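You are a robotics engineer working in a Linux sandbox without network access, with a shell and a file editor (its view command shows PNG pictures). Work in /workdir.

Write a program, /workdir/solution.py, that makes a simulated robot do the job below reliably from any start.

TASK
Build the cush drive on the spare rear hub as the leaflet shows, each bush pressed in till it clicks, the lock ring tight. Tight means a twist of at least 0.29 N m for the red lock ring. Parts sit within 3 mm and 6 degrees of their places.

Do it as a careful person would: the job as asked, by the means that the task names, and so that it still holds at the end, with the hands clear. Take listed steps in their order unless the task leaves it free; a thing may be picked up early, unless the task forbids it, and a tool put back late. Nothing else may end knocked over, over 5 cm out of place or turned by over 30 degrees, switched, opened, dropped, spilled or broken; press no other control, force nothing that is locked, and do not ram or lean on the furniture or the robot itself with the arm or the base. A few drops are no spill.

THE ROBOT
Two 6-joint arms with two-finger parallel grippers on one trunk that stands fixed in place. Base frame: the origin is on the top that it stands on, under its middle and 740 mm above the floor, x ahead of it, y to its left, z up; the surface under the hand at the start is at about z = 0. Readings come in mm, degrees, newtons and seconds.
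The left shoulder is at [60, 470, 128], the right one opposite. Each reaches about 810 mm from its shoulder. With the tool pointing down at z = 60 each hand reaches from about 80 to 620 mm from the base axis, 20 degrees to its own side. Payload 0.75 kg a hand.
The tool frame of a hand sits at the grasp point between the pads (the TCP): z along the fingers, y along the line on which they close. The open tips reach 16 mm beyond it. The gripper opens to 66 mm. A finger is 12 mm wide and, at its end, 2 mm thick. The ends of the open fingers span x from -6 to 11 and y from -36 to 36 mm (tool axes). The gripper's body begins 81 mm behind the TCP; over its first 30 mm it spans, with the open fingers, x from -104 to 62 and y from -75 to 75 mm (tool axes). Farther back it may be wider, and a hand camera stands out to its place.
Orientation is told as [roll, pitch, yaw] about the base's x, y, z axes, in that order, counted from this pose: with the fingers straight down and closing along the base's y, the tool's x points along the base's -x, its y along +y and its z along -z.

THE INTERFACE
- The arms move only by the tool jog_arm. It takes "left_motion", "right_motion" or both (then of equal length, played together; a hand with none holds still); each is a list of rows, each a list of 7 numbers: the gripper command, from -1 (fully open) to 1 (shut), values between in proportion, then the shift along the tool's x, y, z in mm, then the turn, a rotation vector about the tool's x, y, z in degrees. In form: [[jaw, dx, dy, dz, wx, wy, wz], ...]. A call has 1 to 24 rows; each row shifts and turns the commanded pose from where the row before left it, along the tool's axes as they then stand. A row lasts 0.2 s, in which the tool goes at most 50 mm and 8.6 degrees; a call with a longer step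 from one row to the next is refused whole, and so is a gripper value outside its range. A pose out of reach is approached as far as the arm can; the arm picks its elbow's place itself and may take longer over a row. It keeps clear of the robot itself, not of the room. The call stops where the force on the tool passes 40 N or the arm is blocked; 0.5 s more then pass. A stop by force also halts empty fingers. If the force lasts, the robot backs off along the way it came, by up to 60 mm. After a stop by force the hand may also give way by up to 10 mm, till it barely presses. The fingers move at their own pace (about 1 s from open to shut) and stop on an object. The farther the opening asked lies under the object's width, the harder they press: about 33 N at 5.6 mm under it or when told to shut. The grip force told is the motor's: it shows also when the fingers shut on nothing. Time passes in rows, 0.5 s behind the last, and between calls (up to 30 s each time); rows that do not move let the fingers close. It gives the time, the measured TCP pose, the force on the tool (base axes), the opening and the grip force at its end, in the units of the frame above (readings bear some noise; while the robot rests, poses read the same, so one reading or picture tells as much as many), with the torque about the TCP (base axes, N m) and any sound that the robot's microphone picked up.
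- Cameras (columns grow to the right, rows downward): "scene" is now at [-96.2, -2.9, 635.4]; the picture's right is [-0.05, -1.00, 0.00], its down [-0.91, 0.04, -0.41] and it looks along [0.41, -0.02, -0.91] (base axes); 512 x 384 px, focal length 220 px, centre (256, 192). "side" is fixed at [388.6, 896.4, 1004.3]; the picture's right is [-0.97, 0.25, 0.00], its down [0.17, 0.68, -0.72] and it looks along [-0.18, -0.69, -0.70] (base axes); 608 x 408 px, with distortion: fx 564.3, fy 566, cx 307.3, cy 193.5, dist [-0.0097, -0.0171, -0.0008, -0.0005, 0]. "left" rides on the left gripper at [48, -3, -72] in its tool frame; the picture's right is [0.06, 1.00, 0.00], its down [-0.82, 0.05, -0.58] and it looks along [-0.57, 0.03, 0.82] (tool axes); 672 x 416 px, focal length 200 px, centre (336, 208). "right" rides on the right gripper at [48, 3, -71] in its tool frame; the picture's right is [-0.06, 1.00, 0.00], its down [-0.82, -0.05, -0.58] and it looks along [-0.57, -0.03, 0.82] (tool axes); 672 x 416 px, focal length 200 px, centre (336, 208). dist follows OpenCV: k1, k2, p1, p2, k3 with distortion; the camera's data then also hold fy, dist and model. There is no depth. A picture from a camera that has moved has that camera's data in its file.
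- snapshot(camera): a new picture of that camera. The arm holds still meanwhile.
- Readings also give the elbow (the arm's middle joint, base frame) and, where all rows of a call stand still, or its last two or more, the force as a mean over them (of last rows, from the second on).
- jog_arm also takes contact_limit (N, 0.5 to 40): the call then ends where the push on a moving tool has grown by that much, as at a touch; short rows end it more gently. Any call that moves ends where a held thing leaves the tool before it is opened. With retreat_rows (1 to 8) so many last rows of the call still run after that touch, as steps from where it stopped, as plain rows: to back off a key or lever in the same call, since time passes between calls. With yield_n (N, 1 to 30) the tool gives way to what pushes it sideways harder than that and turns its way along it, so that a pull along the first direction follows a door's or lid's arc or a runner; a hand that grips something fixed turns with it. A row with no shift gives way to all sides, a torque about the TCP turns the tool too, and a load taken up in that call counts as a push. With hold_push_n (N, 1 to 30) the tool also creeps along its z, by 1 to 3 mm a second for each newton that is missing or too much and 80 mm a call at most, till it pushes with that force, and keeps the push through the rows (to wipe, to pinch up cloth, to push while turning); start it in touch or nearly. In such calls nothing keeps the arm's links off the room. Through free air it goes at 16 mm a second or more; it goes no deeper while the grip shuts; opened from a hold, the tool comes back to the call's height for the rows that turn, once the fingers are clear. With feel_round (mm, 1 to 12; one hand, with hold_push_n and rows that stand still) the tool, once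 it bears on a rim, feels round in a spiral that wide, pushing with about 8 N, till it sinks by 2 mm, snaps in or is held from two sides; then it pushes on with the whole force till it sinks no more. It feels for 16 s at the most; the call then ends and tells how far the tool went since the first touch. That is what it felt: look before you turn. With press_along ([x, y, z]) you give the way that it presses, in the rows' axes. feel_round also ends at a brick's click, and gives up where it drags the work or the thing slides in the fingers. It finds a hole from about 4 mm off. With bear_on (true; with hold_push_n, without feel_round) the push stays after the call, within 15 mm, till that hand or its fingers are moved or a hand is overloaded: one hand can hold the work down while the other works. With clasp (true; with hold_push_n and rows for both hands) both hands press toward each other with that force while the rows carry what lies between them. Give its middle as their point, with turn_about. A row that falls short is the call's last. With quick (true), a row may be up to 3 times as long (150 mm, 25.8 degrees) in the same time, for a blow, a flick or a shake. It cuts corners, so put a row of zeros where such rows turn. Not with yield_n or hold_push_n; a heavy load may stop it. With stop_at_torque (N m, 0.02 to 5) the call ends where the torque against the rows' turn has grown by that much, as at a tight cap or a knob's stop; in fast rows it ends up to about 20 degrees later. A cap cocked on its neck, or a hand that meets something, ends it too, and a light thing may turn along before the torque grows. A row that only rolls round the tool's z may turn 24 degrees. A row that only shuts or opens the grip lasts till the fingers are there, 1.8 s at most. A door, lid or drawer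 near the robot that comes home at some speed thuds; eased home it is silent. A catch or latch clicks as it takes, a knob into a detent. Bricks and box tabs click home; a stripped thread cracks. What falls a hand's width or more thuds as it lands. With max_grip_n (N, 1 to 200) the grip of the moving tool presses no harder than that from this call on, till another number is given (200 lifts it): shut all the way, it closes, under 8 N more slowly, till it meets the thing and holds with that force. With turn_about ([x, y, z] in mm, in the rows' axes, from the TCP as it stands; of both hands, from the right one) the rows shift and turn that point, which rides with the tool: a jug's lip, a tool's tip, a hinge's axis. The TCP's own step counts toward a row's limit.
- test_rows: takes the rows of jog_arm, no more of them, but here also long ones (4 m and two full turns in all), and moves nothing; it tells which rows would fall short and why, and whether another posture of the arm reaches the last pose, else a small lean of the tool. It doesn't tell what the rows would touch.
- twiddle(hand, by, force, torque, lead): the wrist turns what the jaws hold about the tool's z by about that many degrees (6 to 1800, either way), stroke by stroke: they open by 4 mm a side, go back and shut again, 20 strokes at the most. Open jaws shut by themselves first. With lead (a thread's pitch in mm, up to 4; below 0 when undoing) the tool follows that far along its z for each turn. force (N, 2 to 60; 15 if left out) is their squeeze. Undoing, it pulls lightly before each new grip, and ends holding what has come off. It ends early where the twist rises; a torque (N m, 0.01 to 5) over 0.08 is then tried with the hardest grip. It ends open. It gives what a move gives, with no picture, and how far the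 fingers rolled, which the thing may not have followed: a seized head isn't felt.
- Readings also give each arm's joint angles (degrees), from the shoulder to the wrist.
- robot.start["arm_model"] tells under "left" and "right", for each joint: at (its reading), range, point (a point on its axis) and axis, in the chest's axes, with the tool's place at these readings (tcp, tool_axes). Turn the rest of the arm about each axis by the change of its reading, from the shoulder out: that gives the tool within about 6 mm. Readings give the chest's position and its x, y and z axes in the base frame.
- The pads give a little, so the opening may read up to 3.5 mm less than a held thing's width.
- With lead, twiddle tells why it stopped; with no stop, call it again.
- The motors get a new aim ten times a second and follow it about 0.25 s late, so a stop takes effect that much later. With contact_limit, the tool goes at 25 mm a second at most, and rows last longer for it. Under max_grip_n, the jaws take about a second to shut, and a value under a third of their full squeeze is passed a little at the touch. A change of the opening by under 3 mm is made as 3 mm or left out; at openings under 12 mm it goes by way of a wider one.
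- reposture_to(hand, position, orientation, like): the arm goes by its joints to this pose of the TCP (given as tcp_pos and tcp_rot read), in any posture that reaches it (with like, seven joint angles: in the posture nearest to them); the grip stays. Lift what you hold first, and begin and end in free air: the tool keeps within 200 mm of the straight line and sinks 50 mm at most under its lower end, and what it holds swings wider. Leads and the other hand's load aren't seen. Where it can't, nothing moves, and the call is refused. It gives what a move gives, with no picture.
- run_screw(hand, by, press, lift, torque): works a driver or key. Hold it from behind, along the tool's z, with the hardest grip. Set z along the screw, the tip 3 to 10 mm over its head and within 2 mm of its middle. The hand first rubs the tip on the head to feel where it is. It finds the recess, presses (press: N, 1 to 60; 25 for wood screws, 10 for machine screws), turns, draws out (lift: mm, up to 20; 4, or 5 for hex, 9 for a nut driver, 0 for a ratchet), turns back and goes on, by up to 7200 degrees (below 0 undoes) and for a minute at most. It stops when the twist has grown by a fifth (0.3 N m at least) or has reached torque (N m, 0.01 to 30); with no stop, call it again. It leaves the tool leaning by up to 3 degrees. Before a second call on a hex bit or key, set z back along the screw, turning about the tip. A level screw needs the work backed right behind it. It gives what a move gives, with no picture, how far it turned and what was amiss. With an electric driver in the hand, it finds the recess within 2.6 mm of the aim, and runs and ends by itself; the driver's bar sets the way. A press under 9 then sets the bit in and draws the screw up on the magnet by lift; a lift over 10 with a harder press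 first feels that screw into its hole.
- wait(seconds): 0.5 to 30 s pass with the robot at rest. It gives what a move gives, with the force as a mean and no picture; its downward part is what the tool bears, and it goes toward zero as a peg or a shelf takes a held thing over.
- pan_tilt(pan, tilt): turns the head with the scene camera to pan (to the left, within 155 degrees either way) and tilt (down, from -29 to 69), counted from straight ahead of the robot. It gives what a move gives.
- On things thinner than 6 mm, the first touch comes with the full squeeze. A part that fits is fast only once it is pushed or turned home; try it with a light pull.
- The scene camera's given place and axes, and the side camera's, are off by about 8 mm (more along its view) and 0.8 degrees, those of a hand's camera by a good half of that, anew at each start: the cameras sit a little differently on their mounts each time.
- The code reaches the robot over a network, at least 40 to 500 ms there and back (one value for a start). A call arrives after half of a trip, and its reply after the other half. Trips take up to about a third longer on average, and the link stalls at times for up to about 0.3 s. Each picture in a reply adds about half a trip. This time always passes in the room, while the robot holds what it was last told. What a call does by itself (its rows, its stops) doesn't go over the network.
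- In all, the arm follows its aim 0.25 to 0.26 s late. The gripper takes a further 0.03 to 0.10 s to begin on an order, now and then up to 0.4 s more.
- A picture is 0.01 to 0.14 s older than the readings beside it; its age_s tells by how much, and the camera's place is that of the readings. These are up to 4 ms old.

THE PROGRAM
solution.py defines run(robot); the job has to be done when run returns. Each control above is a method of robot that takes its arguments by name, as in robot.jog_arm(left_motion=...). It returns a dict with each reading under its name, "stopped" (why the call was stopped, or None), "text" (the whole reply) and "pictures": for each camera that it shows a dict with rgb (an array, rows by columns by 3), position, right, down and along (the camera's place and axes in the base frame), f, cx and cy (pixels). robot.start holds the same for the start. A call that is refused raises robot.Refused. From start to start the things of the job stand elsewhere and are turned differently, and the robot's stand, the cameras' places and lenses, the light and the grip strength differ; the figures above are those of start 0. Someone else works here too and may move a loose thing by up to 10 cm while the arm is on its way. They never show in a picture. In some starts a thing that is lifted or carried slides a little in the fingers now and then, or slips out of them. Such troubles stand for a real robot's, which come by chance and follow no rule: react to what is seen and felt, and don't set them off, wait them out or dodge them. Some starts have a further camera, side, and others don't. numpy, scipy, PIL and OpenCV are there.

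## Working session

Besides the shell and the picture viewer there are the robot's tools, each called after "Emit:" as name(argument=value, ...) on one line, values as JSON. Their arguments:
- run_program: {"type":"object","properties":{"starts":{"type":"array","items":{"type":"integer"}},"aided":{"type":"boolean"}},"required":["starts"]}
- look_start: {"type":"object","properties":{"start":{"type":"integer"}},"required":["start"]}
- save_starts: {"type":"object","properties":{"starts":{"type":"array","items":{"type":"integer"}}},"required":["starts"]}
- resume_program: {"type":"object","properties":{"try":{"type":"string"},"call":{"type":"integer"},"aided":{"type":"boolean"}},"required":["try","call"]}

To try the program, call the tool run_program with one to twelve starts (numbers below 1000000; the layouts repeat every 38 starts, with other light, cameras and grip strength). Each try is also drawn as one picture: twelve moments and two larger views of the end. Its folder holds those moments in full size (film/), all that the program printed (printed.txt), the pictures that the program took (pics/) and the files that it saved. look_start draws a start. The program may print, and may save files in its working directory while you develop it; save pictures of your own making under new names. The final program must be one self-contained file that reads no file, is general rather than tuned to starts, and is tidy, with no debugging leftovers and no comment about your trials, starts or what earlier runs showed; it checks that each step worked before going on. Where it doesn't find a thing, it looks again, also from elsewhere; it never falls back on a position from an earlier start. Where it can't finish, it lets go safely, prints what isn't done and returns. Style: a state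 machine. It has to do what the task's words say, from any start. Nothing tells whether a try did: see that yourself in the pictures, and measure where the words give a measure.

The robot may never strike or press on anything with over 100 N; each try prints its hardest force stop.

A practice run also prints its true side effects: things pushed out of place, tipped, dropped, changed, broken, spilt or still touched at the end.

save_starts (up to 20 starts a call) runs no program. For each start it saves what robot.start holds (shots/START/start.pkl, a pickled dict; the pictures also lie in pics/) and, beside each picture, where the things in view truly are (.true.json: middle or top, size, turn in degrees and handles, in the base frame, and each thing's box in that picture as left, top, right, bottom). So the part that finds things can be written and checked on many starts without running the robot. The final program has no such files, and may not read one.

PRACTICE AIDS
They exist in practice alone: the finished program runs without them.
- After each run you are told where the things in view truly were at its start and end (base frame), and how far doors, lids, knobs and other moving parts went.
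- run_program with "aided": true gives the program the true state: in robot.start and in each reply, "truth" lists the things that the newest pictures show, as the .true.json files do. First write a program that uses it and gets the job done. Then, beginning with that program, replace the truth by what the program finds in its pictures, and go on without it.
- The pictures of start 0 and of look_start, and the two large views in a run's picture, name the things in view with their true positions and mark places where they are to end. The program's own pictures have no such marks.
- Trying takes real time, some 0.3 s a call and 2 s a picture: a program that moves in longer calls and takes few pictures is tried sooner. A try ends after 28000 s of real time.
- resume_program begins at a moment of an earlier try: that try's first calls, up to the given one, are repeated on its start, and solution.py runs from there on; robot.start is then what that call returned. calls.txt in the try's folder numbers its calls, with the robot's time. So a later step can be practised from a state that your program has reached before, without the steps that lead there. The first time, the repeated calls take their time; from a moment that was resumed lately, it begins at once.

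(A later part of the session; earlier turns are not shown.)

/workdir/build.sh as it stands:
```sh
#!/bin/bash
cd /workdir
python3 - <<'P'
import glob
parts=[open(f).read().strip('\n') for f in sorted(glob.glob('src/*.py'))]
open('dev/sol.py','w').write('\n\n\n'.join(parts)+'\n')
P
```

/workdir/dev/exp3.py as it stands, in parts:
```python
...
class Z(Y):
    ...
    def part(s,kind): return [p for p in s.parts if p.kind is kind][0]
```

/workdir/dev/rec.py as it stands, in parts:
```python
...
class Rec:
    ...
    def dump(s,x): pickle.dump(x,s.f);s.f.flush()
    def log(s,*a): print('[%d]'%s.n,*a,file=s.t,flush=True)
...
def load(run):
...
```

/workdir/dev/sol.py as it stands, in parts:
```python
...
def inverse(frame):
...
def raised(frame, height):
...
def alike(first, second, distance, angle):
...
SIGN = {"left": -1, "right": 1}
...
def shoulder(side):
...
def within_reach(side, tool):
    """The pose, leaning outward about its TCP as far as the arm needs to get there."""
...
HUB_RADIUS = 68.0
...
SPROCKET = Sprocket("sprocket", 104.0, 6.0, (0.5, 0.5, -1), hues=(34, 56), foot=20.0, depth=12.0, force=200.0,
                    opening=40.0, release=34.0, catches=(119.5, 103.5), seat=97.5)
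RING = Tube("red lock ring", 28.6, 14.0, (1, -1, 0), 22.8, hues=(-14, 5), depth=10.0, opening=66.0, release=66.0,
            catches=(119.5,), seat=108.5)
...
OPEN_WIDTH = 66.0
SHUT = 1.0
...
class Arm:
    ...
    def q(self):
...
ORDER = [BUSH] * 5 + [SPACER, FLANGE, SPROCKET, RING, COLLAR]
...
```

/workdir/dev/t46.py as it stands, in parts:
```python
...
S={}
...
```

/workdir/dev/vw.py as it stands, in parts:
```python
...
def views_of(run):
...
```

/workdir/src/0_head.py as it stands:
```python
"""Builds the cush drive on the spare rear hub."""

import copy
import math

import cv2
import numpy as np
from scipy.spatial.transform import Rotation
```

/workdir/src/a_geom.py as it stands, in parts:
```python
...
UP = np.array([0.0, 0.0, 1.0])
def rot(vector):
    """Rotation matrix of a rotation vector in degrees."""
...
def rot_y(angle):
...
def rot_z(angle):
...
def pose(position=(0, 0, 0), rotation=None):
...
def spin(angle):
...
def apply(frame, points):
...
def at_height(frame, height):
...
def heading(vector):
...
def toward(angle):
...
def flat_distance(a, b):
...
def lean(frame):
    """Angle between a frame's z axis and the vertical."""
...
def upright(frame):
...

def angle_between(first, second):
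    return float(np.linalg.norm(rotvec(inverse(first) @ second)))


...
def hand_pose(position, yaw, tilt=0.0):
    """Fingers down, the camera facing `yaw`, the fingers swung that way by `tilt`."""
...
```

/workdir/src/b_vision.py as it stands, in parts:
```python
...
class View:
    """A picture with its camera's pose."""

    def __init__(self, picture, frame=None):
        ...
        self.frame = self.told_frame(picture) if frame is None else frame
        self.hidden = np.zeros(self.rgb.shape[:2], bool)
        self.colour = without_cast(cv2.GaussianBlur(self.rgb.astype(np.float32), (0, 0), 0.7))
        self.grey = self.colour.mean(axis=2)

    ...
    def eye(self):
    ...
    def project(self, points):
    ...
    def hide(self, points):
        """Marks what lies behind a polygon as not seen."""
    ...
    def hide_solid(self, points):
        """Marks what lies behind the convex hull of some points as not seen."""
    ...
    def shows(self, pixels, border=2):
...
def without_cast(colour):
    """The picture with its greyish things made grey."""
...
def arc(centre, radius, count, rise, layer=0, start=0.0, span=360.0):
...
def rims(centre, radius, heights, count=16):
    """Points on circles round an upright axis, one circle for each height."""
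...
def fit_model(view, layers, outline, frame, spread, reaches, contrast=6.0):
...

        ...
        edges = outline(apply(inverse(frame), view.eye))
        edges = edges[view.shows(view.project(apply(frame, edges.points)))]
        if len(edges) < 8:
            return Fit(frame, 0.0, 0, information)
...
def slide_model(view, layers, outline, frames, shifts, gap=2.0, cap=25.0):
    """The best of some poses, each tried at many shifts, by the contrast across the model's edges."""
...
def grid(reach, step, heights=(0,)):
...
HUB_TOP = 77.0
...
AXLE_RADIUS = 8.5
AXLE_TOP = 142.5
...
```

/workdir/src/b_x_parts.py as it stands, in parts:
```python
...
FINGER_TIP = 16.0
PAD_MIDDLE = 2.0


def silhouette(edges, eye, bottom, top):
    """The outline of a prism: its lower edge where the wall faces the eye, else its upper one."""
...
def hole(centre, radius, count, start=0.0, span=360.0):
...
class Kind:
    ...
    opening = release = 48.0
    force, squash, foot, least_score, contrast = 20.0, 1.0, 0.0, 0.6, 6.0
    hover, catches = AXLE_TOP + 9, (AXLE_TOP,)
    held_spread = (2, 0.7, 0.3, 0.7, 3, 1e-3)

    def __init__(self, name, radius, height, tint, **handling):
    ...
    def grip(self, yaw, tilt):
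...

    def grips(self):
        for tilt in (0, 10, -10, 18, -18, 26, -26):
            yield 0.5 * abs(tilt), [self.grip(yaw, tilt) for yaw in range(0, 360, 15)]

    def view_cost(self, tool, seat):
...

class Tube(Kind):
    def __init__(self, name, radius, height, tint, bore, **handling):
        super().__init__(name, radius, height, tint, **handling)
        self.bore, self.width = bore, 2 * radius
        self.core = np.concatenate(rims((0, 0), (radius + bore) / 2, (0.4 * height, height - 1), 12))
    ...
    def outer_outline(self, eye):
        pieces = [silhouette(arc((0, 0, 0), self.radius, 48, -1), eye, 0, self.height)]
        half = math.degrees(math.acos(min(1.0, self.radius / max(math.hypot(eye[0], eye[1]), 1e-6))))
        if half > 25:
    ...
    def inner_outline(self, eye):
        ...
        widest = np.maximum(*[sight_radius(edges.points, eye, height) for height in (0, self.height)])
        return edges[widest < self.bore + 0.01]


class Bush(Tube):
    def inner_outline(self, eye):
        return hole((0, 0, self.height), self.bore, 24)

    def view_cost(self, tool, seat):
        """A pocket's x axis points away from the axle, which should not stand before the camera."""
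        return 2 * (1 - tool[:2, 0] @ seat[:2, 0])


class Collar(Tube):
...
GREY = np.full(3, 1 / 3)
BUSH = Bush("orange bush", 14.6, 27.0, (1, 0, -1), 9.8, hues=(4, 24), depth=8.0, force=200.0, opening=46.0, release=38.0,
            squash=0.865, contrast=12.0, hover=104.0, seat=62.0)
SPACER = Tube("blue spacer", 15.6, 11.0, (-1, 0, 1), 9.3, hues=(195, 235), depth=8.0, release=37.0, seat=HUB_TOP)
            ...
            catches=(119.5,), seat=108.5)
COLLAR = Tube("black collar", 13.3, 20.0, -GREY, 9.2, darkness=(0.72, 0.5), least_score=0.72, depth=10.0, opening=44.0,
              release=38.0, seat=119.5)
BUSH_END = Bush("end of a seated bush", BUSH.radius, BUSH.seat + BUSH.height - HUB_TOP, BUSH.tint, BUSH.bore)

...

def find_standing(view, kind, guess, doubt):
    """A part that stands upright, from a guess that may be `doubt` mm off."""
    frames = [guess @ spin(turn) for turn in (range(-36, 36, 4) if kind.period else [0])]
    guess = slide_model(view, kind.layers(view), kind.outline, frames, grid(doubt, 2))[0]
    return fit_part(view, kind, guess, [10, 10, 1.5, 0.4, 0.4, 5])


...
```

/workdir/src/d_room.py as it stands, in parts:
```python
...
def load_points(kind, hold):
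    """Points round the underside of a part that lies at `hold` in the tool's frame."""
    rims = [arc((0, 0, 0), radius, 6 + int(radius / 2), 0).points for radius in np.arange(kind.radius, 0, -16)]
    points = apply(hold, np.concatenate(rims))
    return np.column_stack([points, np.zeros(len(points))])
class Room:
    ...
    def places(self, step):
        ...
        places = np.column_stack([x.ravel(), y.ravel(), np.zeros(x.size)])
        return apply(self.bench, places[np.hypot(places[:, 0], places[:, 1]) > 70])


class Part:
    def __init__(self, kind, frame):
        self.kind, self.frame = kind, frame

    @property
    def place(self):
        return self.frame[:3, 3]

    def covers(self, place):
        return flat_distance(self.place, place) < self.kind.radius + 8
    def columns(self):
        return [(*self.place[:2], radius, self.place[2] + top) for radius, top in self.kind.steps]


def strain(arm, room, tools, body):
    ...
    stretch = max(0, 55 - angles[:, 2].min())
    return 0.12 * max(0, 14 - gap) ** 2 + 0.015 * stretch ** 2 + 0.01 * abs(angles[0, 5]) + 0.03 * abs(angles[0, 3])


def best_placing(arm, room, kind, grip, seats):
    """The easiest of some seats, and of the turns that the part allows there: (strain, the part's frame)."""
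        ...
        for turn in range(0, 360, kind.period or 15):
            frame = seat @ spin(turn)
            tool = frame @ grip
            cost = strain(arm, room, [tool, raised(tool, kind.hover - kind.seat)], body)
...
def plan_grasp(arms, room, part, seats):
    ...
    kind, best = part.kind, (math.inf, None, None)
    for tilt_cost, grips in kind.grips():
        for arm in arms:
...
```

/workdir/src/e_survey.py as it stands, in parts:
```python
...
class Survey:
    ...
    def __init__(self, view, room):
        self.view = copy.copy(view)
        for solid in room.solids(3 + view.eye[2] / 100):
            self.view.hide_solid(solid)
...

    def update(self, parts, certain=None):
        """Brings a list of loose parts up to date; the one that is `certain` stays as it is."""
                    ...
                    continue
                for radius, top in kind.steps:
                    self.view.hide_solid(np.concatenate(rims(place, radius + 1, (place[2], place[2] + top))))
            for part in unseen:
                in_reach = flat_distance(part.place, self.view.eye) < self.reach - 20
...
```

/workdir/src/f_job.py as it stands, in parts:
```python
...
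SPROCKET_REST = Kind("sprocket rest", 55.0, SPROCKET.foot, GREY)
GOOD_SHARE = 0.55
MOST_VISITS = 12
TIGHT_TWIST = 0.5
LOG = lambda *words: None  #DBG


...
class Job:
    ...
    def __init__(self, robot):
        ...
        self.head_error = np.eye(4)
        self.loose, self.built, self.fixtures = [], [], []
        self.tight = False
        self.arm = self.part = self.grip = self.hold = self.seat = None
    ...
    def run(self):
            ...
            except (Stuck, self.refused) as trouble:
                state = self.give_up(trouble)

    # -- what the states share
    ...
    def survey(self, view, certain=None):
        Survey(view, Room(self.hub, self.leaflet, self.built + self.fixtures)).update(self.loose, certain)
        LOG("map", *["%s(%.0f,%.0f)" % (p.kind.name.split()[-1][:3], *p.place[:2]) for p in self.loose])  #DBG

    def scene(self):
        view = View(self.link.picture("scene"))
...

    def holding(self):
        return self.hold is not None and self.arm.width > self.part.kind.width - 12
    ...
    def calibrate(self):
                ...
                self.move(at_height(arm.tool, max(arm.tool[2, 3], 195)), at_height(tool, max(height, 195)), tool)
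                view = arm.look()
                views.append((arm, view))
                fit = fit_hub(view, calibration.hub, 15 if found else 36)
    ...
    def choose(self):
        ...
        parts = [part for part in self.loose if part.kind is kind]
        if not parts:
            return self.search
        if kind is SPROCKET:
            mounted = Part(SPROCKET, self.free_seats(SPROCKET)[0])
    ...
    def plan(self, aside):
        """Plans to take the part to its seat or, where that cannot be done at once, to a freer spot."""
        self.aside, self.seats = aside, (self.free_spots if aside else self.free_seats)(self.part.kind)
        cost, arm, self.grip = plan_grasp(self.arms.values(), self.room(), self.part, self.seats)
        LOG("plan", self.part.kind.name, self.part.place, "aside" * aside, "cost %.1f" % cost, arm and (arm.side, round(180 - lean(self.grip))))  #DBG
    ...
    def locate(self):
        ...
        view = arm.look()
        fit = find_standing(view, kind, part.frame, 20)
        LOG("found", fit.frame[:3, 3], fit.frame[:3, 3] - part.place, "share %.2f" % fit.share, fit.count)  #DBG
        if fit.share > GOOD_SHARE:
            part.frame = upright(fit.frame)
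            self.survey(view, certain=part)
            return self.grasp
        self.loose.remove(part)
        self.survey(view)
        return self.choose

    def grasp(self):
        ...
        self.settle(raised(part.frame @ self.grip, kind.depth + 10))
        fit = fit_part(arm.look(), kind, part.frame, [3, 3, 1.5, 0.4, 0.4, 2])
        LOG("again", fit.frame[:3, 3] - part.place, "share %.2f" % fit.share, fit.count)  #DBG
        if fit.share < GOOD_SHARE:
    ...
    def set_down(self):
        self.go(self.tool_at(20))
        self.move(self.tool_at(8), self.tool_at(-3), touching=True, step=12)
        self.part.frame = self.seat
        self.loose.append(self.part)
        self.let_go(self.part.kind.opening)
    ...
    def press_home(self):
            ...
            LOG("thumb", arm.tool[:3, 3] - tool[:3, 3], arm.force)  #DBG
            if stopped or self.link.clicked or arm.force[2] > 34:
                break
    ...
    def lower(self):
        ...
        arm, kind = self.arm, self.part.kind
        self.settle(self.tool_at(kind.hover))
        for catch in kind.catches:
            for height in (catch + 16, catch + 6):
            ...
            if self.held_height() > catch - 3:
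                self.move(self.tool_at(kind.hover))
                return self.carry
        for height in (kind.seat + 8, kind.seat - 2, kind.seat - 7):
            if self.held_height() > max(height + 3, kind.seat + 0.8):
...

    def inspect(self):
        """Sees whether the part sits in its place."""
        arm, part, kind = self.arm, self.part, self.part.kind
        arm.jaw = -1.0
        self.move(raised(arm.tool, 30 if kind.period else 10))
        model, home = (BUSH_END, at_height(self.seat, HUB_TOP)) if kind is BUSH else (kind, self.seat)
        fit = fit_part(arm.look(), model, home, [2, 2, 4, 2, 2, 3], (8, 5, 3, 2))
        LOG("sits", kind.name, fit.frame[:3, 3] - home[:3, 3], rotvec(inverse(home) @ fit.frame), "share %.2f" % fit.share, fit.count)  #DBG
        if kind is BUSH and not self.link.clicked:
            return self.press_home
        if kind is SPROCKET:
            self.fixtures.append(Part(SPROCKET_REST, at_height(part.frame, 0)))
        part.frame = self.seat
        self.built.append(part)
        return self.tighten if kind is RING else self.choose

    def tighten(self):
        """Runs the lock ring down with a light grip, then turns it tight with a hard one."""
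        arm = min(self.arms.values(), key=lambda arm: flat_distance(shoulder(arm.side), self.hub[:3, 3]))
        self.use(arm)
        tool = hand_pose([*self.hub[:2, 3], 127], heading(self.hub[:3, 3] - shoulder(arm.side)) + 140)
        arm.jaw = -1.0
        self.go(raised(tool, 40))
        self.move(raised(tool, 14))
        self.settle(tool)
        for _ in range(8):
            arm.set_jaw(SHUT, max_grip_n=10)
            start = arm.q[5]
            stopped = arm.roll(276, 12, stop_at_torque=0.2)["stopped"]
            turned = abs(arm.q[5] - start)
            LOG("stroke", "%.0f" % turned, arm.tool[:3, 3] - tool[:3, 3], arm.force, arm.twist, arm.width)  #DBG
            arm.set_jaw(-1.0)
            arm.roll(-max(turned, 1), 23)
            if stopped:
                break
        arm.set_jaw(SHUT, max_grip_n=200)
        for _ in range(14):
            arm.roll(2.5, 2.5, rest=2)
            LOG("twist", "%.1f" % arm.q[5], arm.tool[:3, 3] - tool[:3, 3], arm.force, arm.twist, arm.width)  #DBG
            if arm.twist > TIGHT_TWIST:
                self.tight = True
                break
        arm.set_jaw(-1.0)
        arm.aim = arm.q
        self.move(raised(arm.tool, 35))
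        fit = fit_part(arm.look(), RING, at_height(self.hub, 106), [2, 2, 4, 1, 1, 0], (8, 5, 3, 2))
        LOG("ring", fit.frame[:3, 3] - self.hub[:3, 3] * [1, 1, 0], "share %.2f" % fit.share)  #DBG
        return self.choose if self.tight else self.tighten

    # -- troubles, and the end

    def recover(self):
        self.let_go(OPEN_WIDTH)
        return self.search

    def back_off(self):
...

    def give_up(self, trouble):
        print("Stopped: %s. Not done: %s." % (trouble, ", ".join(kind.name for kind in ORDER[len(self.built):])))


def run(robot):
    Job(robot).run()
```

```bash
cd /workdir && export OMP_NUM_THREADS=1 && rm -rf src_old && cp -r src src_old && python3 - <<'E'
def sub(p,*pairs):
    s=open(p).read()
    for a,b in pairs:
        assert s.count(a)==1,(p,a,s.count(a))
        s=s.replace(a,b)
    open(p,'w').write(s)
sub('src/a_geom.py',
("""def angle_between(""",'''def turned_about(frame, point, rotation):
    """The frame turned about a point; both are given in the frame itself."""
    return frame @ pose(point, rotation) @ pose(-np.asarray(point, float))


def angle_between('''))
sub('src/b_vision.py',
("""        self.hidden = np.zeros(self.rgb.shape[:2], bool)
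""","""        self.hidden, self.floor = np.zeros(self.rgb.shape[:2], bool), -math.inf
"""),
('''    """A picture with its camera's pose."""''','''    """A picture with its camera's pose. What lies in `hidden` pixels or below `floor` counts as not seen."""'''),
("""        edges = edges[view.shows(view.project(apply(frame, edges.points)))]
""","""        points = apply(frame, edges.points)
        edges = edges[view.shows(view.project(points)) & (points[:, 2] > view.floor)]
"""))
sub('src/b_x_parts.py',
("""    def grips(self):
        for tilt in (0, 10""","""    def grips(self, frame):
        \"\"\"Yields sets of grips on a part that lies at `frame`, each with its cost, the cheapest first.\"\"\"
        for tilt in (0, 10"""),
("""    def grips(self):
        spoke = hand_pose([self.SLOT_RADIUS, 0, self.height - self.depth], 0) @ pose([-PAD_MIDDLE, 0, -FINGER_TIP])
        yield 0.0, [spin(turn) @ spoke for turn in range(0, 360, 72)]
""","""    def grips(self, frame):
        for cost, depth in ((0.0, self.depth), (20.0, self.height - 0.2)):
            spoke = hand_pose([self.SLOT_RADIUS, 0, self.height - depth], 0) @ pose([-PAD_MIDDLE, 0, -FINGER_TIP])
            yield cost, [spin(turn) @ spoke for turn in range(0, 360, 72)]
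"""),
("""class Tube(Kind):
""","""class Tube(Kind):
    leans = (0, 22, 45, 68, 90)

"""),
("""    held_spread = (2, 0.7, 0.3, 0.7, 3, 1e-3)
""","""    held_spread, leans = (2, 0.7, 0.3, 0.7, 3, 1e-3), (0, 12, 24)
"""),
("""        pieces = [silhouette(arc((0, 0, 0), self.radius, 48, -1), eye, 0, self.height)]
""","""        pieces = []
        for height, radius, way in ((0, self.radius, -1), (self.height, self.radius - self.chamfer, 1)):
            rim = arc((0, 0, height), radius, 48, -1)
            wall_shows = ((eye - rim.points) * rim.across).sum(axis=1) > 0
            rim.across += way * UP
            pieces.append(rim[wall_shows != ((eye[2] - height) * way > 0)])
"""),
("force, squash, foot, least_score, contrast = 20.0, 1.0, 0.0, 0.6, 6.0","force, squash, foot, chamfer, least_score, contrast = 20.0, 1.0, 0.0, 0.0, 0.6, 6.0"),
("""        return edges[widest < self.bore + 0.01]
""","""        return edges[widest < self.bore + 0.01]

    def grips(self, frame):
        if lean(frame) < FALLEN:
            yield from super().grips(frame)
            return
        pads = pose([-PAD_MIDDLE, 0, 4 - FINGER_TIP])
        for cost, tilt in enumerate((35, 45, 55, 62, 70)):
            yield 4.0 * cost, [hand_pose(UP * self.height * share, yaw, way * tilt) @ pads
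                               for share in (0.5, 0.7) for yaw in (0, 180) for way in (-1, 1)]
"""),
("""        return hole((0, 0, self.height), self.bore, 24)
""","""        \"\"\"The edges of the steel sleeve in its upper end.\"\"\"
        end = UP * (self.height + 0.45)
        edges = hole(end, self.bore, 24) + arc(end, 8.0, 16, -1)
        return edges[:None if eye[2] - end[2] > 0.35 * math.hypot(*eye[:2]) else 0]
"""),
("9.8, hues=(4, 24)","9.85, hues=(4, 24)"),
("squash=0.865, contrast","squash=0.88, chamfer=0.27, contrast"),
('COLLAR = Tube(','COLLAR = Collar('),
("""opening=44.0,
              release=38.0, seat=119.5)""","""opening=44.0,
                release=38.0, seat=119.5)"""),
("BUSH.tint, BUSH.bore)","BUSH.tint, BUSH.bore,\n                chamfer=BUSH.chamfer)"),
("PAD_MIDDLE = 2.0\n","PAD_MIDDLE = 2.0\nFALLEN = 42.0\n"),
("""def find_standing(view, kind, guess, doubt):
    \"\"\"A part that stands upright, from a guess that may be `doubt` mm off.\"\"\"
    frames = [guess @ spin(turn) for turn in (range(-36, 36, 4) if kind.period else [0])]
    guess = slide_model(view, kind.layers(view), kind.outline, frames, grid(doubt, 2))[0]
    return fit_part(view, kind, guess, [10, 10, 1.5, 0.4, 0.4, 5])
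""",'''def at_rest(kind, frame):
    """A fitted frame, put upright if it nearly is; that of a leaning tube gets a level y axis."""
    if lean(frame) < 4.5:
        return upright(frame)
    return frame if kind.period else pose(frame[:3, 3], rot_z(heading(frame[:, 2])) @ rot_y(lean(frame)))


def find_near(view, kind, guess, doubt):
    """A part that lies as guessed, but up to `doubt` mm to the side."""
    frames = [guess @ spin(turn) for turn in (range(-36, 36, 4) if kind.period else [0])]
    guess = slide_model(view, kind.layers(view), kind.outline, frames, grid(doubt, 2))[0]
    fit = fit_part(view, kind, guess, [6, 6, 6, 5, 5, 5] if lean(guess) > 1 else [10, 10, 1.5, 0.4, 0.4, 5])
    fit.frame = at_rest(kind, fit.frame)
    return fit


def find_tumbled(view, kind, middle):
    """A part that may lie in any way, with its middle somewhere near a point."""
    layers, sight = kind.layers(view), (middle - view.eye) / np.linalg.norm(middle - view.eye)
    shifts = np.concatenate([grid(27, 3) + depth * sight for depth in (-14, 0, 14)])
    frames = [pose(middle, rot_z(way) @ rot_y(angle) @ rot_z(turn)) @ pose(-UP * kind.height / 2)
              for angle in kind.leans for way in range(0, 360, max(15, 60 - angle) if angle else 360)
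              for turn in range(0, kind.period or 1, 8)]
    guesses = sorted((slide_model(view, layers, kind.outline, [frame], shifts, 2.5) for frame in frames),
                     key=lambda guess: -guess[1])
    fits = [fit_part(view, kind, frame, [12, 12, 12, 15, 15, 8], (6, 4, 3, 2, 2)) for frame, _ in guesses[:14]]
    fit = max(fits, key=lambda fit: fit.count * fit.share)
    fit.frame = at_rest(kind, fit.frame)
    return fit
'''))
sub('src/d_room.py',
("points = apply(hold, np.concatenate(rims))","points = apply(hold, np.concatenate(circles + [np.zeros((1, 3))]))"),
("    rims = [arc((0, 0, 0), radius, 6","    circles = [arc((0, 0, 0), radius, 6"),
("""def best_placing(""",'''def eased(frame, grip):
    """A part's frame on the bench, leant so far that a hand that holds it from the side keeps off the top."""
    excess = 180 - lean(grip) - 38
    if excess <= 0 or frame[2, 3] > 0:
        return frame
    return frame @ pose(rotation=rot(excess * toward(heading(grip[:, 2]) + 90)))


def best_placing('''),
("            frame = seat @ spin(turn)\n","            frame = eased(seat @ spin(turn), grip)\n"),
("kind.grips():","kind.grips(part.frame):"),
("+ 0.03 * abs(angles[0, 3])","+ 0.03 * abs(angles[0, 3])\n            + 30 * abs(tools[0][2, 1]))"),
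("return 0.12 * max(0, 14","return (0.12 * max(0, 14"),
)
E
./build.sh; cd dev; python3 t46.py; cat > t49.py <<'E'
# collect sits views
from vw import *
import re,pickle,sys
D=[]
for s in (2,4,6,8,10,11,12,13,14,15):
    run=f'028_start{s}'
    V,hub,C=views_of(run)
    L=open(f'/workdir/runs/{run}/log.txt').read().split('\n')
    for l in L:
        m=re.match(r'\[(\d+)\] seat \[(.*?)\]',l)
        if m: seat=np.array(m.group(2).split(),float)
        m=re.match(r'\[(\d+)\] sits (.*?) \[',l)
        if m:
            n=int(m.group(1));v=V[n];v.arm=None;v.colour=v.grey=None
            D.append((s,n,m.group(2),v,hub,seat))
pickle.dump(D,open('/tmp/sits.pkl','wb'));print(len(D))
E
python3 t49.py; cat > t50.py <<'E'
from vw import *
import pickle
D=pickle.load(open('/tmp/sits.pkl','rb'))
K={k.name:k for k in ORDER};S={}
np.set_printoptions(precision=1,suppress=True,linewidth=200)
def chk(v,kind,seat,hub):
    model, home = (BUSH_END, at_height(seat, HUB_TOP)) if kind is BUSH else (kind, seat)
    fit = fit_part(v, model, home, [1, 1, 3, 1, 1, 2], (4, 3, 2))
    return [fit.share*100,flat_distance(fit.frame[:3,3],home[:3,3]),fit.frame[2,3]-home[2,3],lean(fit.frame)]
for s,n,kind,v,hub,seat in D:
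    v.colour=without_cast(cv2.GaussianBlur(v.rgb.astype(np.float32),(0,0),.7));v.grey=v.colour.mean(2)
    kd=K[kind];h0=v.hidden
    for what,k2,dz in (('+',kd,0),('next',ORDER[min(9,max(5,ORDER.index(kd)+1))],0),('high',kd,-12)):
        v.hidden=h0
        v.hide_solid(np.concatenate(rims(hub[:3,3],AXLE_RADIUS+1,(min(k2.seat+k2.height,141),AXLE_TOP))))
        st=pose(seat) if k2 is BUSH else at_height(hub,k2.seat+dz)
        if what=='next' and k2 is kd or what=='high' and kd is BUSH: continue
        S.setdefault((k2.name,what),[]).append(chk(v,k2,st,hub))
for k in sorted(S):
    a=np.array(S[k]);print(k,'min',a.min(0),'med',np.median(a,0),'max',a.max(0))
E
python3 t50.py
```

```text
117
('black collar', '+') min [58.9  0.  -2.5  0.1] med [78.6  0.4 -1.9  0.3] max [92.9  0.7 -0.3  0.7]
('black collar', 'high') min [36.6  0.2 -0.2  0.1] med [76.8  0.6  9.2  0.2] max [94.6  1.4 11.   0.4]
('black collar', 'next') min [ 7.1  0.1 -1.4  0. ] med [21.4  1.3  0.2  0.1] max [33.9  2.8  2.1  0.4]
('blue spacer', '+') min [42.1  0.7 -1.8  0. ] med [58.2  1.4 -0.1  0.1] max [79.5  2.   3.1  0.6]
('blue spacer', 'high') min [12.7  0.3 -0.7  0.1] med [56.6  1.7  9.5  0.2] max [73.   2.8 11.1  0.9]
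('blue spacer', 'next') min [ 0.   0.  -4.3  0. ] med [0. 0. 0. 0.] max [15.   0.6  4.5  0.1]
('drive flange', '+') min [45.8  0.1 -0.2  0. ] med [75.6  0.5  0.2  0.3] max [92.7  0.8  2.8  0.6]
('drive flange', 'high') min [26.6  0.1  2.7  0. ] med [74.2  0.5 11.9  0.2] max [92.7  0.8 12.5  1.6]
('drive flange', 'next') min [ 7.2  0.2 -3.8  0.1] med [9.5 0.8 0.  0.7] max [14.5  1.3  2.2  2. ]
('orange bush', '+') min [42.4  0.  -0.6  0.1] med [94.6  0.7  0.8  0.6] max [100.    2.1   7.6   1.1]
('red lock ring', '+') min [58.1  0.5 -2.   0.1] med [66.   0.6 -1.   0.3] max [76.   0.9 -0.1  0.5]
('red lock ring', 'high') min [57.5  0.3  9.9  0.1] med [67.1  0.5 10.8  0.5] max [75.7  1.  11.8  0.6]
('red lock ring', 'next') min [10.6  0.  -1.8  0. ] med [23.3  0.8  0.2  0.5] max [34.2  1.2  1.7  0.9]
('sprocket', '+') min [48.1  0.2 -0.1  2.3] med [56.9  1.3  0.3  2.5] max [61.9  2.3  0.7  2.9]
('sprocket', 'high') min [52.5  0.2 11.1  0.5] med [55.6  0.9 11.9  2.4] max [62.9  2.3 12.4  3.1]
('sprocket', 'next') min [ 0.   0.1 -4.8  0. ] med [ 2.5  0.4 -1.   0.2] max [4.  1.1 2.1 0.6]Traceback (most recent call last):
  File "/workdir/dev/t46.py", line 13, in <module>
    h=fit_held(v,kd,h,(3,1,3,.3,.3,1e-3)).frame
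      ~~~~~~~~^^^^^^^^^^^^^^^^^^^^^^^^^^^
  File "/workdir/dev/sol.py", line 706, in fit_held
    fit = fit_model(view, kind.layers(view), outline, view.tool @ pads, spread, (8, 5, 3, 2, 2), kind.contrast)
  File "/workdir/dev/sol.py", line 358, in fit_model
    edges = edges[view.shows(view.project(points)) & (points[:, 2] > view.floor)]
                                                                     ^^^^^^^^^^
AttributeError: 'View' object has no attribute 'floor'
```

```bash
cd /workdir && export OMP_NUM_THREADS=1 && cat > dev/ed.py <<'E'
def sub(p,*pairs):
    s=open('/workdir/src/'+p).read()
    for a,b in pairs:
        assert s.count(a)==1,(p,a,s.count(a))
        s=s.replace(a,b)
    open('/workdir/src/'+p,'w').write(s)
def method(p,name,text):
    import re
    s=open('/workdir/src/'+p).read()
    m=re.search(r'^( *)def %s\(.*?\n(?=\n+(?:\1|)\S|\Z)'%name,s,re.S|re.M)
    assert m,name
    open('/workdir/src/'+p,'w').write(s[:m.start()]+text.strip('\n')+'\n'+s[m.end():])
E
cd dev && python3 - <<'E'
from ed import *
sub('d_room.py',
("""class Part:
""","""class Part:
"""),
("""    def covers(self, place):""","""    @property
    def middle(self):
        return apply(self.frame, UP * self.kind.height / 2)

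    def covers(self, place):"""),
("""        return [(*self.place[:2], radius, self.place[2] + top) for radius, top in self.kind.steps]
""","""        slope = math.sin(math.radians(lean(self.frame)))
        return [(*self.middle[:2], radius, apply(self.frame, UP * top)[2] + radius * slope) for radius, top in self.kind.steps]
"""),
("""        return apply(self.bench, places[np.hypot(places[:, 0], places[:, 1]) > 70])
""",'''        return apply(self.bench, places)

    def on_top(self, places):
        """The places, each lifted onto what stands there."""
        bearing = self.columns[self.columns[:, 2] > AXLE_RADIUS]
        on_columns = np.hypot(places[:, :1] - bearing[:, 0], places[:, 1:2] - bearing[:, 1]) < bearing[:, 2]
        on_boxes = (np.abs(apply(inverse(self.bench), places)[:, None, :2] - self.BOXES[:, :2]) < self.BOXES[:, 2:4]).all(axis=2)
        tops = np.column_stack([on_columns * bearing[:, 3], on_boxes * self.BOXES[:, 4]]).max(axis=1)
        return np.column_stack([places[:, :2], tops])
'''))
sub('e_survey.py',
("""        self.view = copy.copy(view)
""","""        self.view, self.room, self.behind_fingers = copy.copy(view), room, view.hidden
"""),
("""                for radius, top in kind.steps:
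                    self.view.hide_solid(np.concatenate(rims(place, radius + 1, (place[2], place[2] + top))))
""","""                self.hide(Part(kind, frame))
"""),
("""    def update(self""",'''    def hide(self, part):
        for column in part.columns():
            self.view.hide_solid(np.concatenate(rims(column, column[2] + 1, (part.place[2], column[3]))))

    def hunches(self, kind, known):
        """What might be a part that has fallen over or onto something, as (score, part)."""
        self.view.hidden = self.behind_fingers
        for part in known:
            if part.kind is kind:
                self.hide(part)
        places = self.room.on_top(self.places)
        places = places[(places[:, 2] < AXLE_TOP) & (apply(inverse(self.room.leaflet), places)[:, 0] < 0)]
        return [(score, Part(kind, frame)) for frame, score in self.spot(kind, places)]

    def update(self'''))
sub('f_job.py',
("GOOD_SHARE = 0.55\n","GOOD_SHARE = 0.55\nSEATED_SHARE = 0.38\n"),
("TIGHT_TWIST = 0.5\n","TIGHT_TWIST = 0.5\nTHREAD_TURN = 800.0\n"),
("self.loose, self.built, self.fixtures = [], [], []\n        self.tight = False","self.loose, self.built, self.fixtures, self.mistaken = [], [], [], []\n        self.tight, self.turned = False, 0.0"),
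("""        Survey(view, Room(self.hub, self.leaflet, self.built + self.fixtures)).update(self.loose, certain)
""","""        Survey(view, Room(self.hub, self.leaflet, self.built + self.fixtures)).update(self.loose, certain)
        self.loose = [part for part in self.loose if part is certain or not self.is_mistaken(part)]
"""),
("""    def scene(self):""",'''    def is_mistaken(self, part):
        return any(other.kind is part.kind and flat_distance(other.place, part.place) < 18 for other in self.mistaken)

    def missing(self):
        """Whether a part of the kind that comes next has still to be found."""
        kinds = ORDER[len(self.built):]
        return sum(part.kind is kinds[0] for part in self.loose) < kinds.count(kinds[0])

    def scene(self):'''),
("""        if not parts:
            return self.search
""","""        if self.missing():
            return self.search
"""),
("""        self.aside, self.seats = aside, (self.free_spots if aside else self.free_seats)(self.part.kind)
""","""        aside = aside or (lean(self.part.frame) > 1 and self.part.kind is not SPROCKET)
        self.aside, self.seats = aside, (self.free_spots if aside else self.free_seats)(self.part.kind)
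"""),
("fit = find_standing(view, kind, part.frame, 20)","fit = find_near(view, kind, part.frame, 20)"),
("""        view = arm.look()
        fit = find_near""","""        view = self.look_at(part)
        fit = find_near"""),
("""            part.frame = upright(fit.frame)
            self.survey(view, certain=part)
            return self.grasp
        self.loose.remove(part)
        self.survey(view)
        return self.choose
""",'''            part.frame = fit.frame
            self.survey(view, certain=part)
            return self.grasp
        self.survey(view)
        return self.examine if part in self.loose else self.choose

    def examine(self):
        """Looks from several sides at a part that does not lie as expected."""
        part, kind = self.part, self.part.kind
        arm, room, body = self.nearest_arm(part.place), self.room(part), hand_points(OPEN_WIDTH)
        self.use(arm)
        arm.jaw = -1.0
        for turn in np.roll((0, 110, -110), self.visit(self.examine) - 1):
            tool = hand_pose(part.middle, heading(part.place - shoulder(arm.side)) + turn)
            tools = [within_reach(arm.side, raised(tool, kind.radius + height)) for height in range(45, 200, 15)]
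            self.go(next((tool for tool in tools if room.clearance(tool, body) > 15), tools[-1]))
            view = self.look_at(part)
            fit = find_tumbled(view, kind, part.middle)
            LOG("tumbled", fit.frame[:3, 3], "lean %.0f" % lean(fit.frame), "share %.2f" % fit.share, fit.count)  #DBG
            if part.frame is self.seat and not self.aside and self.is_home(fit, self.seat):
                self.loose.remove(part)
                return self.settle_part
            if fit.share > GOOD_SHARE:
                part.frame = fit.frame
                self.survey(view, certain=part)
                return self.plan(aside=False)
        self.loose.remove(part)
        self.mistaken.append(part)
        return self.choose
'''),
("""        fit = fit_part(arm.look(), kind, part.frame, [3, 3, 1.5, 0.4, 0.4, 2])
""","""        fit = find_near(self.look_at(part), kind, part.frame, 2)
"""),
("""        part.frame = upright(fit.frame)
        self.move(raised""","""        part.frame = fit.frame
        self.move(raised"""),
("""        self.loose.remove(part)
        self.move(raised(arm.tool, 25))
""","""        elif not self.fixtures:
            self.fixtures.append(Part(SPROCKET_REST, at_height(part.frame, 0)))
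        self.loose.remove(part)
        self.move(raised(arm.tool, 25))
"""),
("""    def holding(self):""",'''    def look_at(self, part):
        """The working hand's view, without what the axle and a pocket would hide of a part."""
        view = self.arm.look()
        if flat_distance(part.place, self.hub[:3, 3]) < HUB_RADIUS:
            view.floor = HUB_TOP - 3
            foot = min(part.place[2] + part.kind.height, AXLE_TOP)
            view.hide_solid(np.concatenate(rims(self.hub[:3, 3], AXLE_RADIUS + 1, (foot, AXLE_TOP))))
        return view

    def is_home(self, fit, home):
        gap = fit.frame[:3, 3] - home[:3, 3]
        return fit.share > SEATED_SHARE and math.hypot(*gap[:2]) < 4 and abs(gap[2]) < 5 and lean(fit.frame) < 6

    def nearest_arm(self, place):
        return min(self.arms.values(), key=lambda arm: flat_distance(shoulder(arm.side), place))

    def holding(self):'''),
("""        self.go(self.tool_at(20))
        self.move(self.tool_at(8), self.tool_at(-3), touching=True, step=12)
        self.part.frame = self.seat
""","""        lowest = self.part.kind.radius * math.sin(math.radians(lean(self.seat)))
        self.go(self.tool_at(lowest + 20))
        self.move(self.tool_at(lowest + 8), self.tool_at(lowest - 3), touching=True, step=12)
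        self.part.frame = upright(self.seat)
"""),
("            if stopped or self.link.clicked or arm.force[2] > 34:","            if stopped or self.link.clicked or arm.force[2] > 31 + 3 * self.visit(self.press_home):"),
("""                self.move(self.tool_at(kind.hover))
                return self.carry
""","""                self.move(self.tool_at(kind.hover))
                return self.take_back if self.visit(self.lower) % 3 == 0 and kind is not SPROCKET else self.carry
"""),
("""        self.settle(self.tool_at(kind.hover))
""","""        self.seat = self.seat @ spin((0, 2, -2)[(self.visit(self.lower) - 1) % 3])
        self.settle(self.tool_at(kind.hover))
"""),
)
method('f_job.py','search','''
    def tour(self):
        """Yields views of the whole bench: the head's, then each hand's from several places."""
        self.use(None)
        yield self.scene()
        for x, y in ((0, 30), (130, 110), (-130, 110), (0, 250), (170, 280), (-230, 250)):
            for side, sign in SIGN.items():
                self.use(self.arms[side])
                place = apply(at_height(self.hub, 190), (x, -sign * y, 0))
                self.go(within_reach(side, hand_pose(place, heading(place - shoulder(side)))))
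                yield self.arm.look()

    def search(self):
        """Looks for the next part where it might stand and, failing that, where it might have fallen."""
        kind, hunches, self.part = ORDER[len(self.built)], [], None
        for view in self.tour():
            self.survey(view)
            if not self.missing():
                return self.choose
            hunches += Survey(view, self.room()).hunches(kind, self.loose + self.built)
        hunches = [(score, part) for score, part in hunches if not self.is_mistaken(part)
                   and not any(other.kind is kind and other.covers(part.place) for other in self.loose + self.built)]
        LOG("hunches", *["%.2f(%.0f,%.0f,%.0f)" % (s, *p.place) for s, p in sorted(hunches, key=lambda h: -h[0])[:6]])  #DBG
        if not hunches:
            if not self.mistaken:
                raise Stuck("a part is not to be found")
            self.mistaken = []
            return self.search
        self.part = max(hunches, key=lambda hunch: hunch[0])[1]
        self.loose.append(self.part)
        return self.examine
''')
method('f_job.py','inspect','''
    def inspect(self):
        """Sees whether the part sits in its place."""
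        arm, part, kind = self.arm, self.part, self.part.kind
        arm.jaw, part.frame = -1.0, self.seat
        self.move(raised(arm.tool, 30 if kind.period else 10))
        model, home = (BUSH_END, at_height(self.seat, HUB_TOP)) if kind is BUSH else (kind, self.seat)
        fit = fit_part(self.look_at(part), model, home, [1, 1, 3, 1, 1, 2], (4, 3, 2))
        LOG("sits", kind.name, fit.frame[:3, 3] - home[:3, 3], "lean %.1f" % lean(fit.frame), "share %.2f" % fit.share, fit.count)  #DBG
        if self.is_home(fit, home):
            return self.settle_part
        self.loose.append(part)
        return self.examine

    def settle_part(self):
        """Counts a part that lies in its place as built; a bush has to have clicked."""
        if self.part.kind is BUSH and not self.link.clicked and self.visit(self.press_home) < 4:
            return self.press_home
        self.built.append(self.part)
        return self.tighten if self.part.kind is RING else self.choose
''')
method('f_job.py','tighten','''
    def tighten(self):
        """Runs the lock ring down with a light grip, then turns it tight with a hard one."""
        arm = self.nearest_arm(self.hub[:3, 3])
        self.use(arm)
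        tool = hand_pose([*self.hub[:2, 3], 127], heading(self.hub[:3, 3] - shoulder(arm.side)) + 140)
        arm.jaw = -1.0
        self.go(raised(tool, 40))
        self.move(raised(tool, 14))
        self.settle(tool)
        for _ in range(8):
            arm.set_jaw(SHUT, max_grip_n=10)
            start = arm.q[5]
            stopped = arm.roll(276, 12, stop_at_torque=0.2)["stopped"]
            turned = abs(arm.q[5] - start)
            self.turned += turned
            LOG("stroke", "%.0f" % turned, arm.tool[:3, 3] - tool[:3, 3], arm.force, arm.twist, arm.width)  #DBG
            arm.set_jaw(-1.0)
            arm.roll(-max(turned, 1), 23)
            if stopped:
                break
        arm.set_jaw(SHUT, max_grip_n=200)
        for _ in range(24):
            arm.roll(1.5, 1.5, rest=2)
            LOG("twist", "%.1f" % arm.q[5], arm.tool[:3, 3] - tool[:3, 3], arm.force, arm.twist, arm.width)  #DBG
            if arm.twist > TIGHT_TWIST:
                self.tight = abs(arm.width - RING.width) < 5
                break
        arm.set_jaw(-1.0)
        arm.aim = arm.q
        self.move(raised(arm.tool, 35))
        home = at_height(self.hub, RING_HOME)
        fit = fit_part(self.look_at(self.part), RING, home, [1, 1, 3, 1, 1, 0], (4, 3, 2))
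        LOG("ring", fit.frame[:3, 3] - self.hub[:3, 3] * [1, 1, 0], "share %.2f" % fit.share)  #DBG
        if self.tight and self.turned < THREAD_TURN and not alike(fit.frame, home, 3, 4):
            self.tight = False
            raise Stuck("the lock ring binds before it is down")
        return self.choose if self.tight else self.tighten
''')
sub('f_job.py',("THREAD_TURN = 800.0\n","THREAD_TURN = 800.0\nRING_HOME = SPROCKET.seat + SPROCKET.height\n"),
("""                state = self.give_up(trouble)
""","""                return self.give_up(trouble)
"""))
method('f_job.py','give_up','''
    def give_up(self, trouble):
        """Sets down what is held, takes the hands away and tells what is left to do."""
        left = [kind.name for kind in ORDER[len(self.built):]] + ([] if self.tight else ["tightening the lock ring"])
        print("Stopped: %s. Not done: %s." % (trouble, ", ".join(left)))
        with contextlib.suppress(Dropped, Bumped, self.refused):
            if self.holding():
                self.aside, self.seats = True, self.free_spots(self.part.kind)
                self.carry()
                self.set_down()
        with contextlib.suppress(Bumped, self.refused):
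            self.hold = None
            self.use(None)
''')
sub('0_head.py',("import copy","import contextlib\nimport copy"))
E
cd .. && ./build.sh && cd dev && python3 -c "import sol" && sed -i 's/^    kd=K\[kind\]$/    kd=K[kind];v.floor=-1e9/' t46.py && python3 t46.py
```

```text
4 95 orange bush 2 SLID 36 79 [-4.9  0.  -4.5] lean 18.5 true 21
4 134 orange bush 2 SLID 30 49 [  7.   -0.2 -10.2] lean 4.0 true 5
6 274 blue spacer 0 SLID 34 55 [-6.7 -0.6  2. ] lean 1.7 true 0
8 91 orange bush 1 SLID 28 83 [ 2.7 -0.1  5.8] lean 6.1 true 6
10 174 orange bush 2  49 63 [6.3 0.3 0.6] lean 19.1 true 21
11 173 orange bush 2 SLID 34 55 [ 7.4 -0.3 -9.8] lean 7.0 true 1
12 81 orange bush 1  64 70 [ 1.  -0.2 -0.3] lean 2.1 true 0
13 108 orange bush 2  66 77 [-4.4 -0.1 -1. ] lean 13.9 true 17
13 202 orange bush 2  52 60 [-4.3  0.  -0.9] lean 13.2 true 19
14 137 orange bush 2 SLID 28 49 [ 5.5 -0.3 -9.8] lean 1.6 true 9
15 164 orange bush 2 SLID 28 41 [ 6.9 -0.4 -3.4] lean 15.1 true 15
('orange bush', 0) [76.5 89.2 96.4]
('orange bush', 1) [35.  78.8 92.4]
('blue spacer', 0) [53.1 68.3 84.3]
('blue spacer', 1) [61.7 67.6 72.2]
('red lock ring', 0) [47.9 53.  62.3]
('red lock ring', 1) [47.9 51.  53.6]
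('black collar', 0) [82.5 84.  88. ]
('black collar', 1) [65.4 66.3 81.4]
('orange bush', 2) [31.5 31.5 45. ]
```

```bash
cd /workdir && for s in 4 10 11 13 14 15; do echo "--- $s"; ./lg 028_start$s | grep -B9 "== take_back" | grep -vE "free|==" | sed 's/^\[[0-9]*\] //' | cut -c1-150; done; cat dev/t38.py
```

```text
--- 4
TRUE-belief [4.48 0.12 0.83] tilt 1 vs 0.3
mv z92.5 [0.09 0.57 0.51] [6.6 -15.5 1.8] w25.2
mv z80.9 [-2.81 0.91 -4.12] [1.4 -2.4 3.3] w25.2
mv z80.9 [-0.23 0.08 -0.1] [-6.5 12.6 -3.3] w25.2
>> the left: [-1.3, 5.6, -7.7] | stopped in row 3 (left hand): sank
felt [0.11 2.94 7.13] [0.9 -0.5 1.7] 23.6 False
mv z114.9 [-0.11 0.17 0.91] [-6.4 14. -4.2] w23.6
--
TRUE-belief [4.37 0.19 1.4] tilt 1 vs 0.9
mv z91.2 [-1.18 0.09 -0.84] [8.5 -15.9 2.3] w23.5
mv z84.0 [-1.57 1.19 -1.03] [3.8 -9.7 0.] w25.7
mv z82.0 [-0.12 -2.33 1.01] [-0.1 -1.6 4.] w26.7
>> the left: [0.3, -0.8, -2.5]
felt [0.86 -4.51 12.34] [-3.2 10.5 1.9] 26.7 False
mv z109.2 [-3.2 -2. -4.77] [-1.1 0.4 -5.7] w26.7
--- 10
TRUE-belief [-0.27 0.33 1.61] tilt 1 vs 0.4
mv z93.0 [-0.18 0.44 0.93] [5.8 -19.4 2.9] w24.1
mv z83.7 [0.24 0.3 -1.32] [1.1 -3.7 3.2] w24.1
mv z78.9 [-0.18 -0.5 -2.06] [1.6 -3. 3.4] w24.1
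>> the left: [-4.5, 0.1, -6.4] | stopped in row 3 (left hand): sank
felt [-5.22 0.11 7.96] [-0.1 -2.5 2.1] 23.5 False
mv z112.7 [0.49 0.35 -1.38] [-4.6 14.7 -5.2] w23.1
--- 11
TRUE-belief [2.4 2.61 1.08] tilt 0 vs 0.3
mv z92.8 [0.72 0.71 0.77] [4.5 -12.7 1.6] w24.7
mv z82.5 [0.57 1.05 -2.55] [-0.3 1.6 1.3] w27.2
mv z80.0 [0.08 0.86 -0.95] [-1.4 7.9 -1.1] w28.3
>> the left: [0.1, -1.1, -2.0]
felt [0.8 -1.54 12.89] [-2.2 0.6 2.] 27.0 False
mv z110.8 [4.99 0.24 -3.15] [-0.8 0.3 -4.3] w27.0
--- 13
TRUE-belief [1.52 -1.35 1.54] tilt 0 vs 0.2
mv z95.5 [0.75 -1.31 3.52] [1.3 -2.2 4.2] w24.8
mv z84.1 [-0.58 0.2 -0.95] [1.4 -0.5 3.9] w24.8
mv z81.4 [-0.65 -0.77 0.34] [1.5 -1.4 3.3] w24.8
>> the left: [2.5, 4.3, -5.6] | stopped in row 3 (left hand): sank
felt [2.21 3.85 9.04] [-1.2 1.5 -1.6] 24.8 False
mv z117.5 [-0.72 1.15 3.54] [0.1 1.2 -4.1] w24.7
--
TRUE-belief [0.3 -2.06 1.04] tilt 0 vs 0.1
mv z93.7 [-0.86 -0.37 1.67] [8.2 -12.8 1.6] w25.0
mv z87.8 [-1.12 -0.21 2.76] [6.4 -12.2 1.6] w25.0
mv z77.5 [-1.35 -0.01 -3.53] [-0.3 -0.5 1.9] w25.0
>> the left: [5.2, 1.6, -5.9] | stopped in row 3 (left hand): sank
felt [4.61 1.51 8.58] [0.6 -1.3 0.7] 25.0 False
mv z118.2 [0.27 -1. 4.23] [-0.2 0.9 -4.5] w25.0
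--- 14
TRUE-belief [4.3 -0.02 1.92] tilt 2 vs 0.8
mv z96.7 [0.75 -0.16 4.72] [4.8 -14. 1.4] w24.3
mv z83.9 [1.44 -0.48 -1.06] [0.2 0.9 0.6] w25.2
mv z83.7 [1.06 0.83 2.66] [4.1 -13.5 1.6] w27.3
>> the left: [-5.1, 3.1, -6.4]
felt [-2.99 1.57 8.84] [5.1 -4.4 4.4] 26.7 False
mv z106.7 [-9.48 -0.08 -7.32] [-2.8 11.4 -2.5] w26.7
--- 15
TRUE-belief [-3.09 0.38 0.25] tilt 1 vs 0.5
mv z90.6 [0.07 0.05 -1.43] [5.6 12.9 1.5] w23.0
mv z86.7 [-0.14 0.05 1.67] [5.9 12.5 0.7] w25.8
mv z77.7 [1.65 -0.44 -3.32] [1.2 2.1 3.4] w26.8
>> the right: [-2.7, 4.7, -4.9]
felt [-0.66 4.07 10.4] [1.4 -0.8 5.5] 26.8 False
mv z107.9 [-4.61 -0.66 -6.14] [-0.4 -0.7 -4.5] w26.8
from vw import *
import re
def vec(t): return np.array([float(x) for x in t.replace(',',' ').split()])
ims=[]
for run in sys.argv[1:]:
    V,hub,C=views_of(run);C=[c for c in C if c[0]!='cal'];first=set()
    for n,c in enumerate(C):
        if c[1].get('feel_round')!=3: continue
        m=max(k for k in V if k<n);v=V[m];a=v.arm
        tool=lambda i:a.true_tool(joints(a.side,read_pose(C[i][2],a.side)),a.errors)
        P=apply(hub,five_places());i=np.argmin(np.linalg.norm(P-apply(v.tool,[2,0,30]),axis=1));K=P[i]
        if i in first: continue
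        first.add(i)
        ax=rot_z(heading(v.tool[:,0]))
        hold=inverse(v.tool)@pose(apply(v.tool,[2,0,13])-UP*22,ax)
        hold=fit_held(v,BUSH,hold,[5,1,5,.7,3,1e-3]).frame;hold=fit_held(v,BUSH,hold,[5,1,5,.7,3,1e-3]).frame
        w=copy.copy(v);w.hide_solid(apply(v.tool@hold,np.concatenate(rims((0,0),16,(0,27)))));w.hidden=w.hidden|(cv2.dilate(np.uint8(BUSH.layers(v)[0]>40),np.ones((5,5)))>0)
        w.hide_solid(np.concatenate(rims(hub[:3,3],10,(77,100,143))))
        F=pose(K,hub[:3,:3]);E=carried(inverse(F)@hub,HUB_EDGES)
        f=fit_model(w,[w.grey],lambda e:E,F,[3,3,2,.5,.5,.5],(5,3,2,2))
        d=f.frame[:3,3]-K
        went=vec(re.search(r'first touch: \[(.*?)\]',C[n][2]['text']).group(1))
        b=(tool(n-1)@hold)[:3,3]
        print(run[4:],n,a.side[0],'tilt%3.0f'%math.degrees(math.asin(v.tool[2,0])),'q3 %3.0f'%joints(a.side,v.tool)[2],'pocket',np.round(d@ax,1),'%.2f'%f.share,'bush-belief',np.round((b-K)@ax,1),'bush-seen',np.round((b-K-d)@ax,1)[:2],'touch',np.round((tool(n)[:3,3]-went-tool(n-1)[:3,3]+b-K-d)@ax,1),'went',np.round(went@ax,1),'w',C[n-1][2][a.side+'_gripper_width'])
        if abs(went[:2]).max()>3.5: ims.append(draw(w,[(f.frame,E,(0,255,0))],K,110,2))
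show(ims,4)
```

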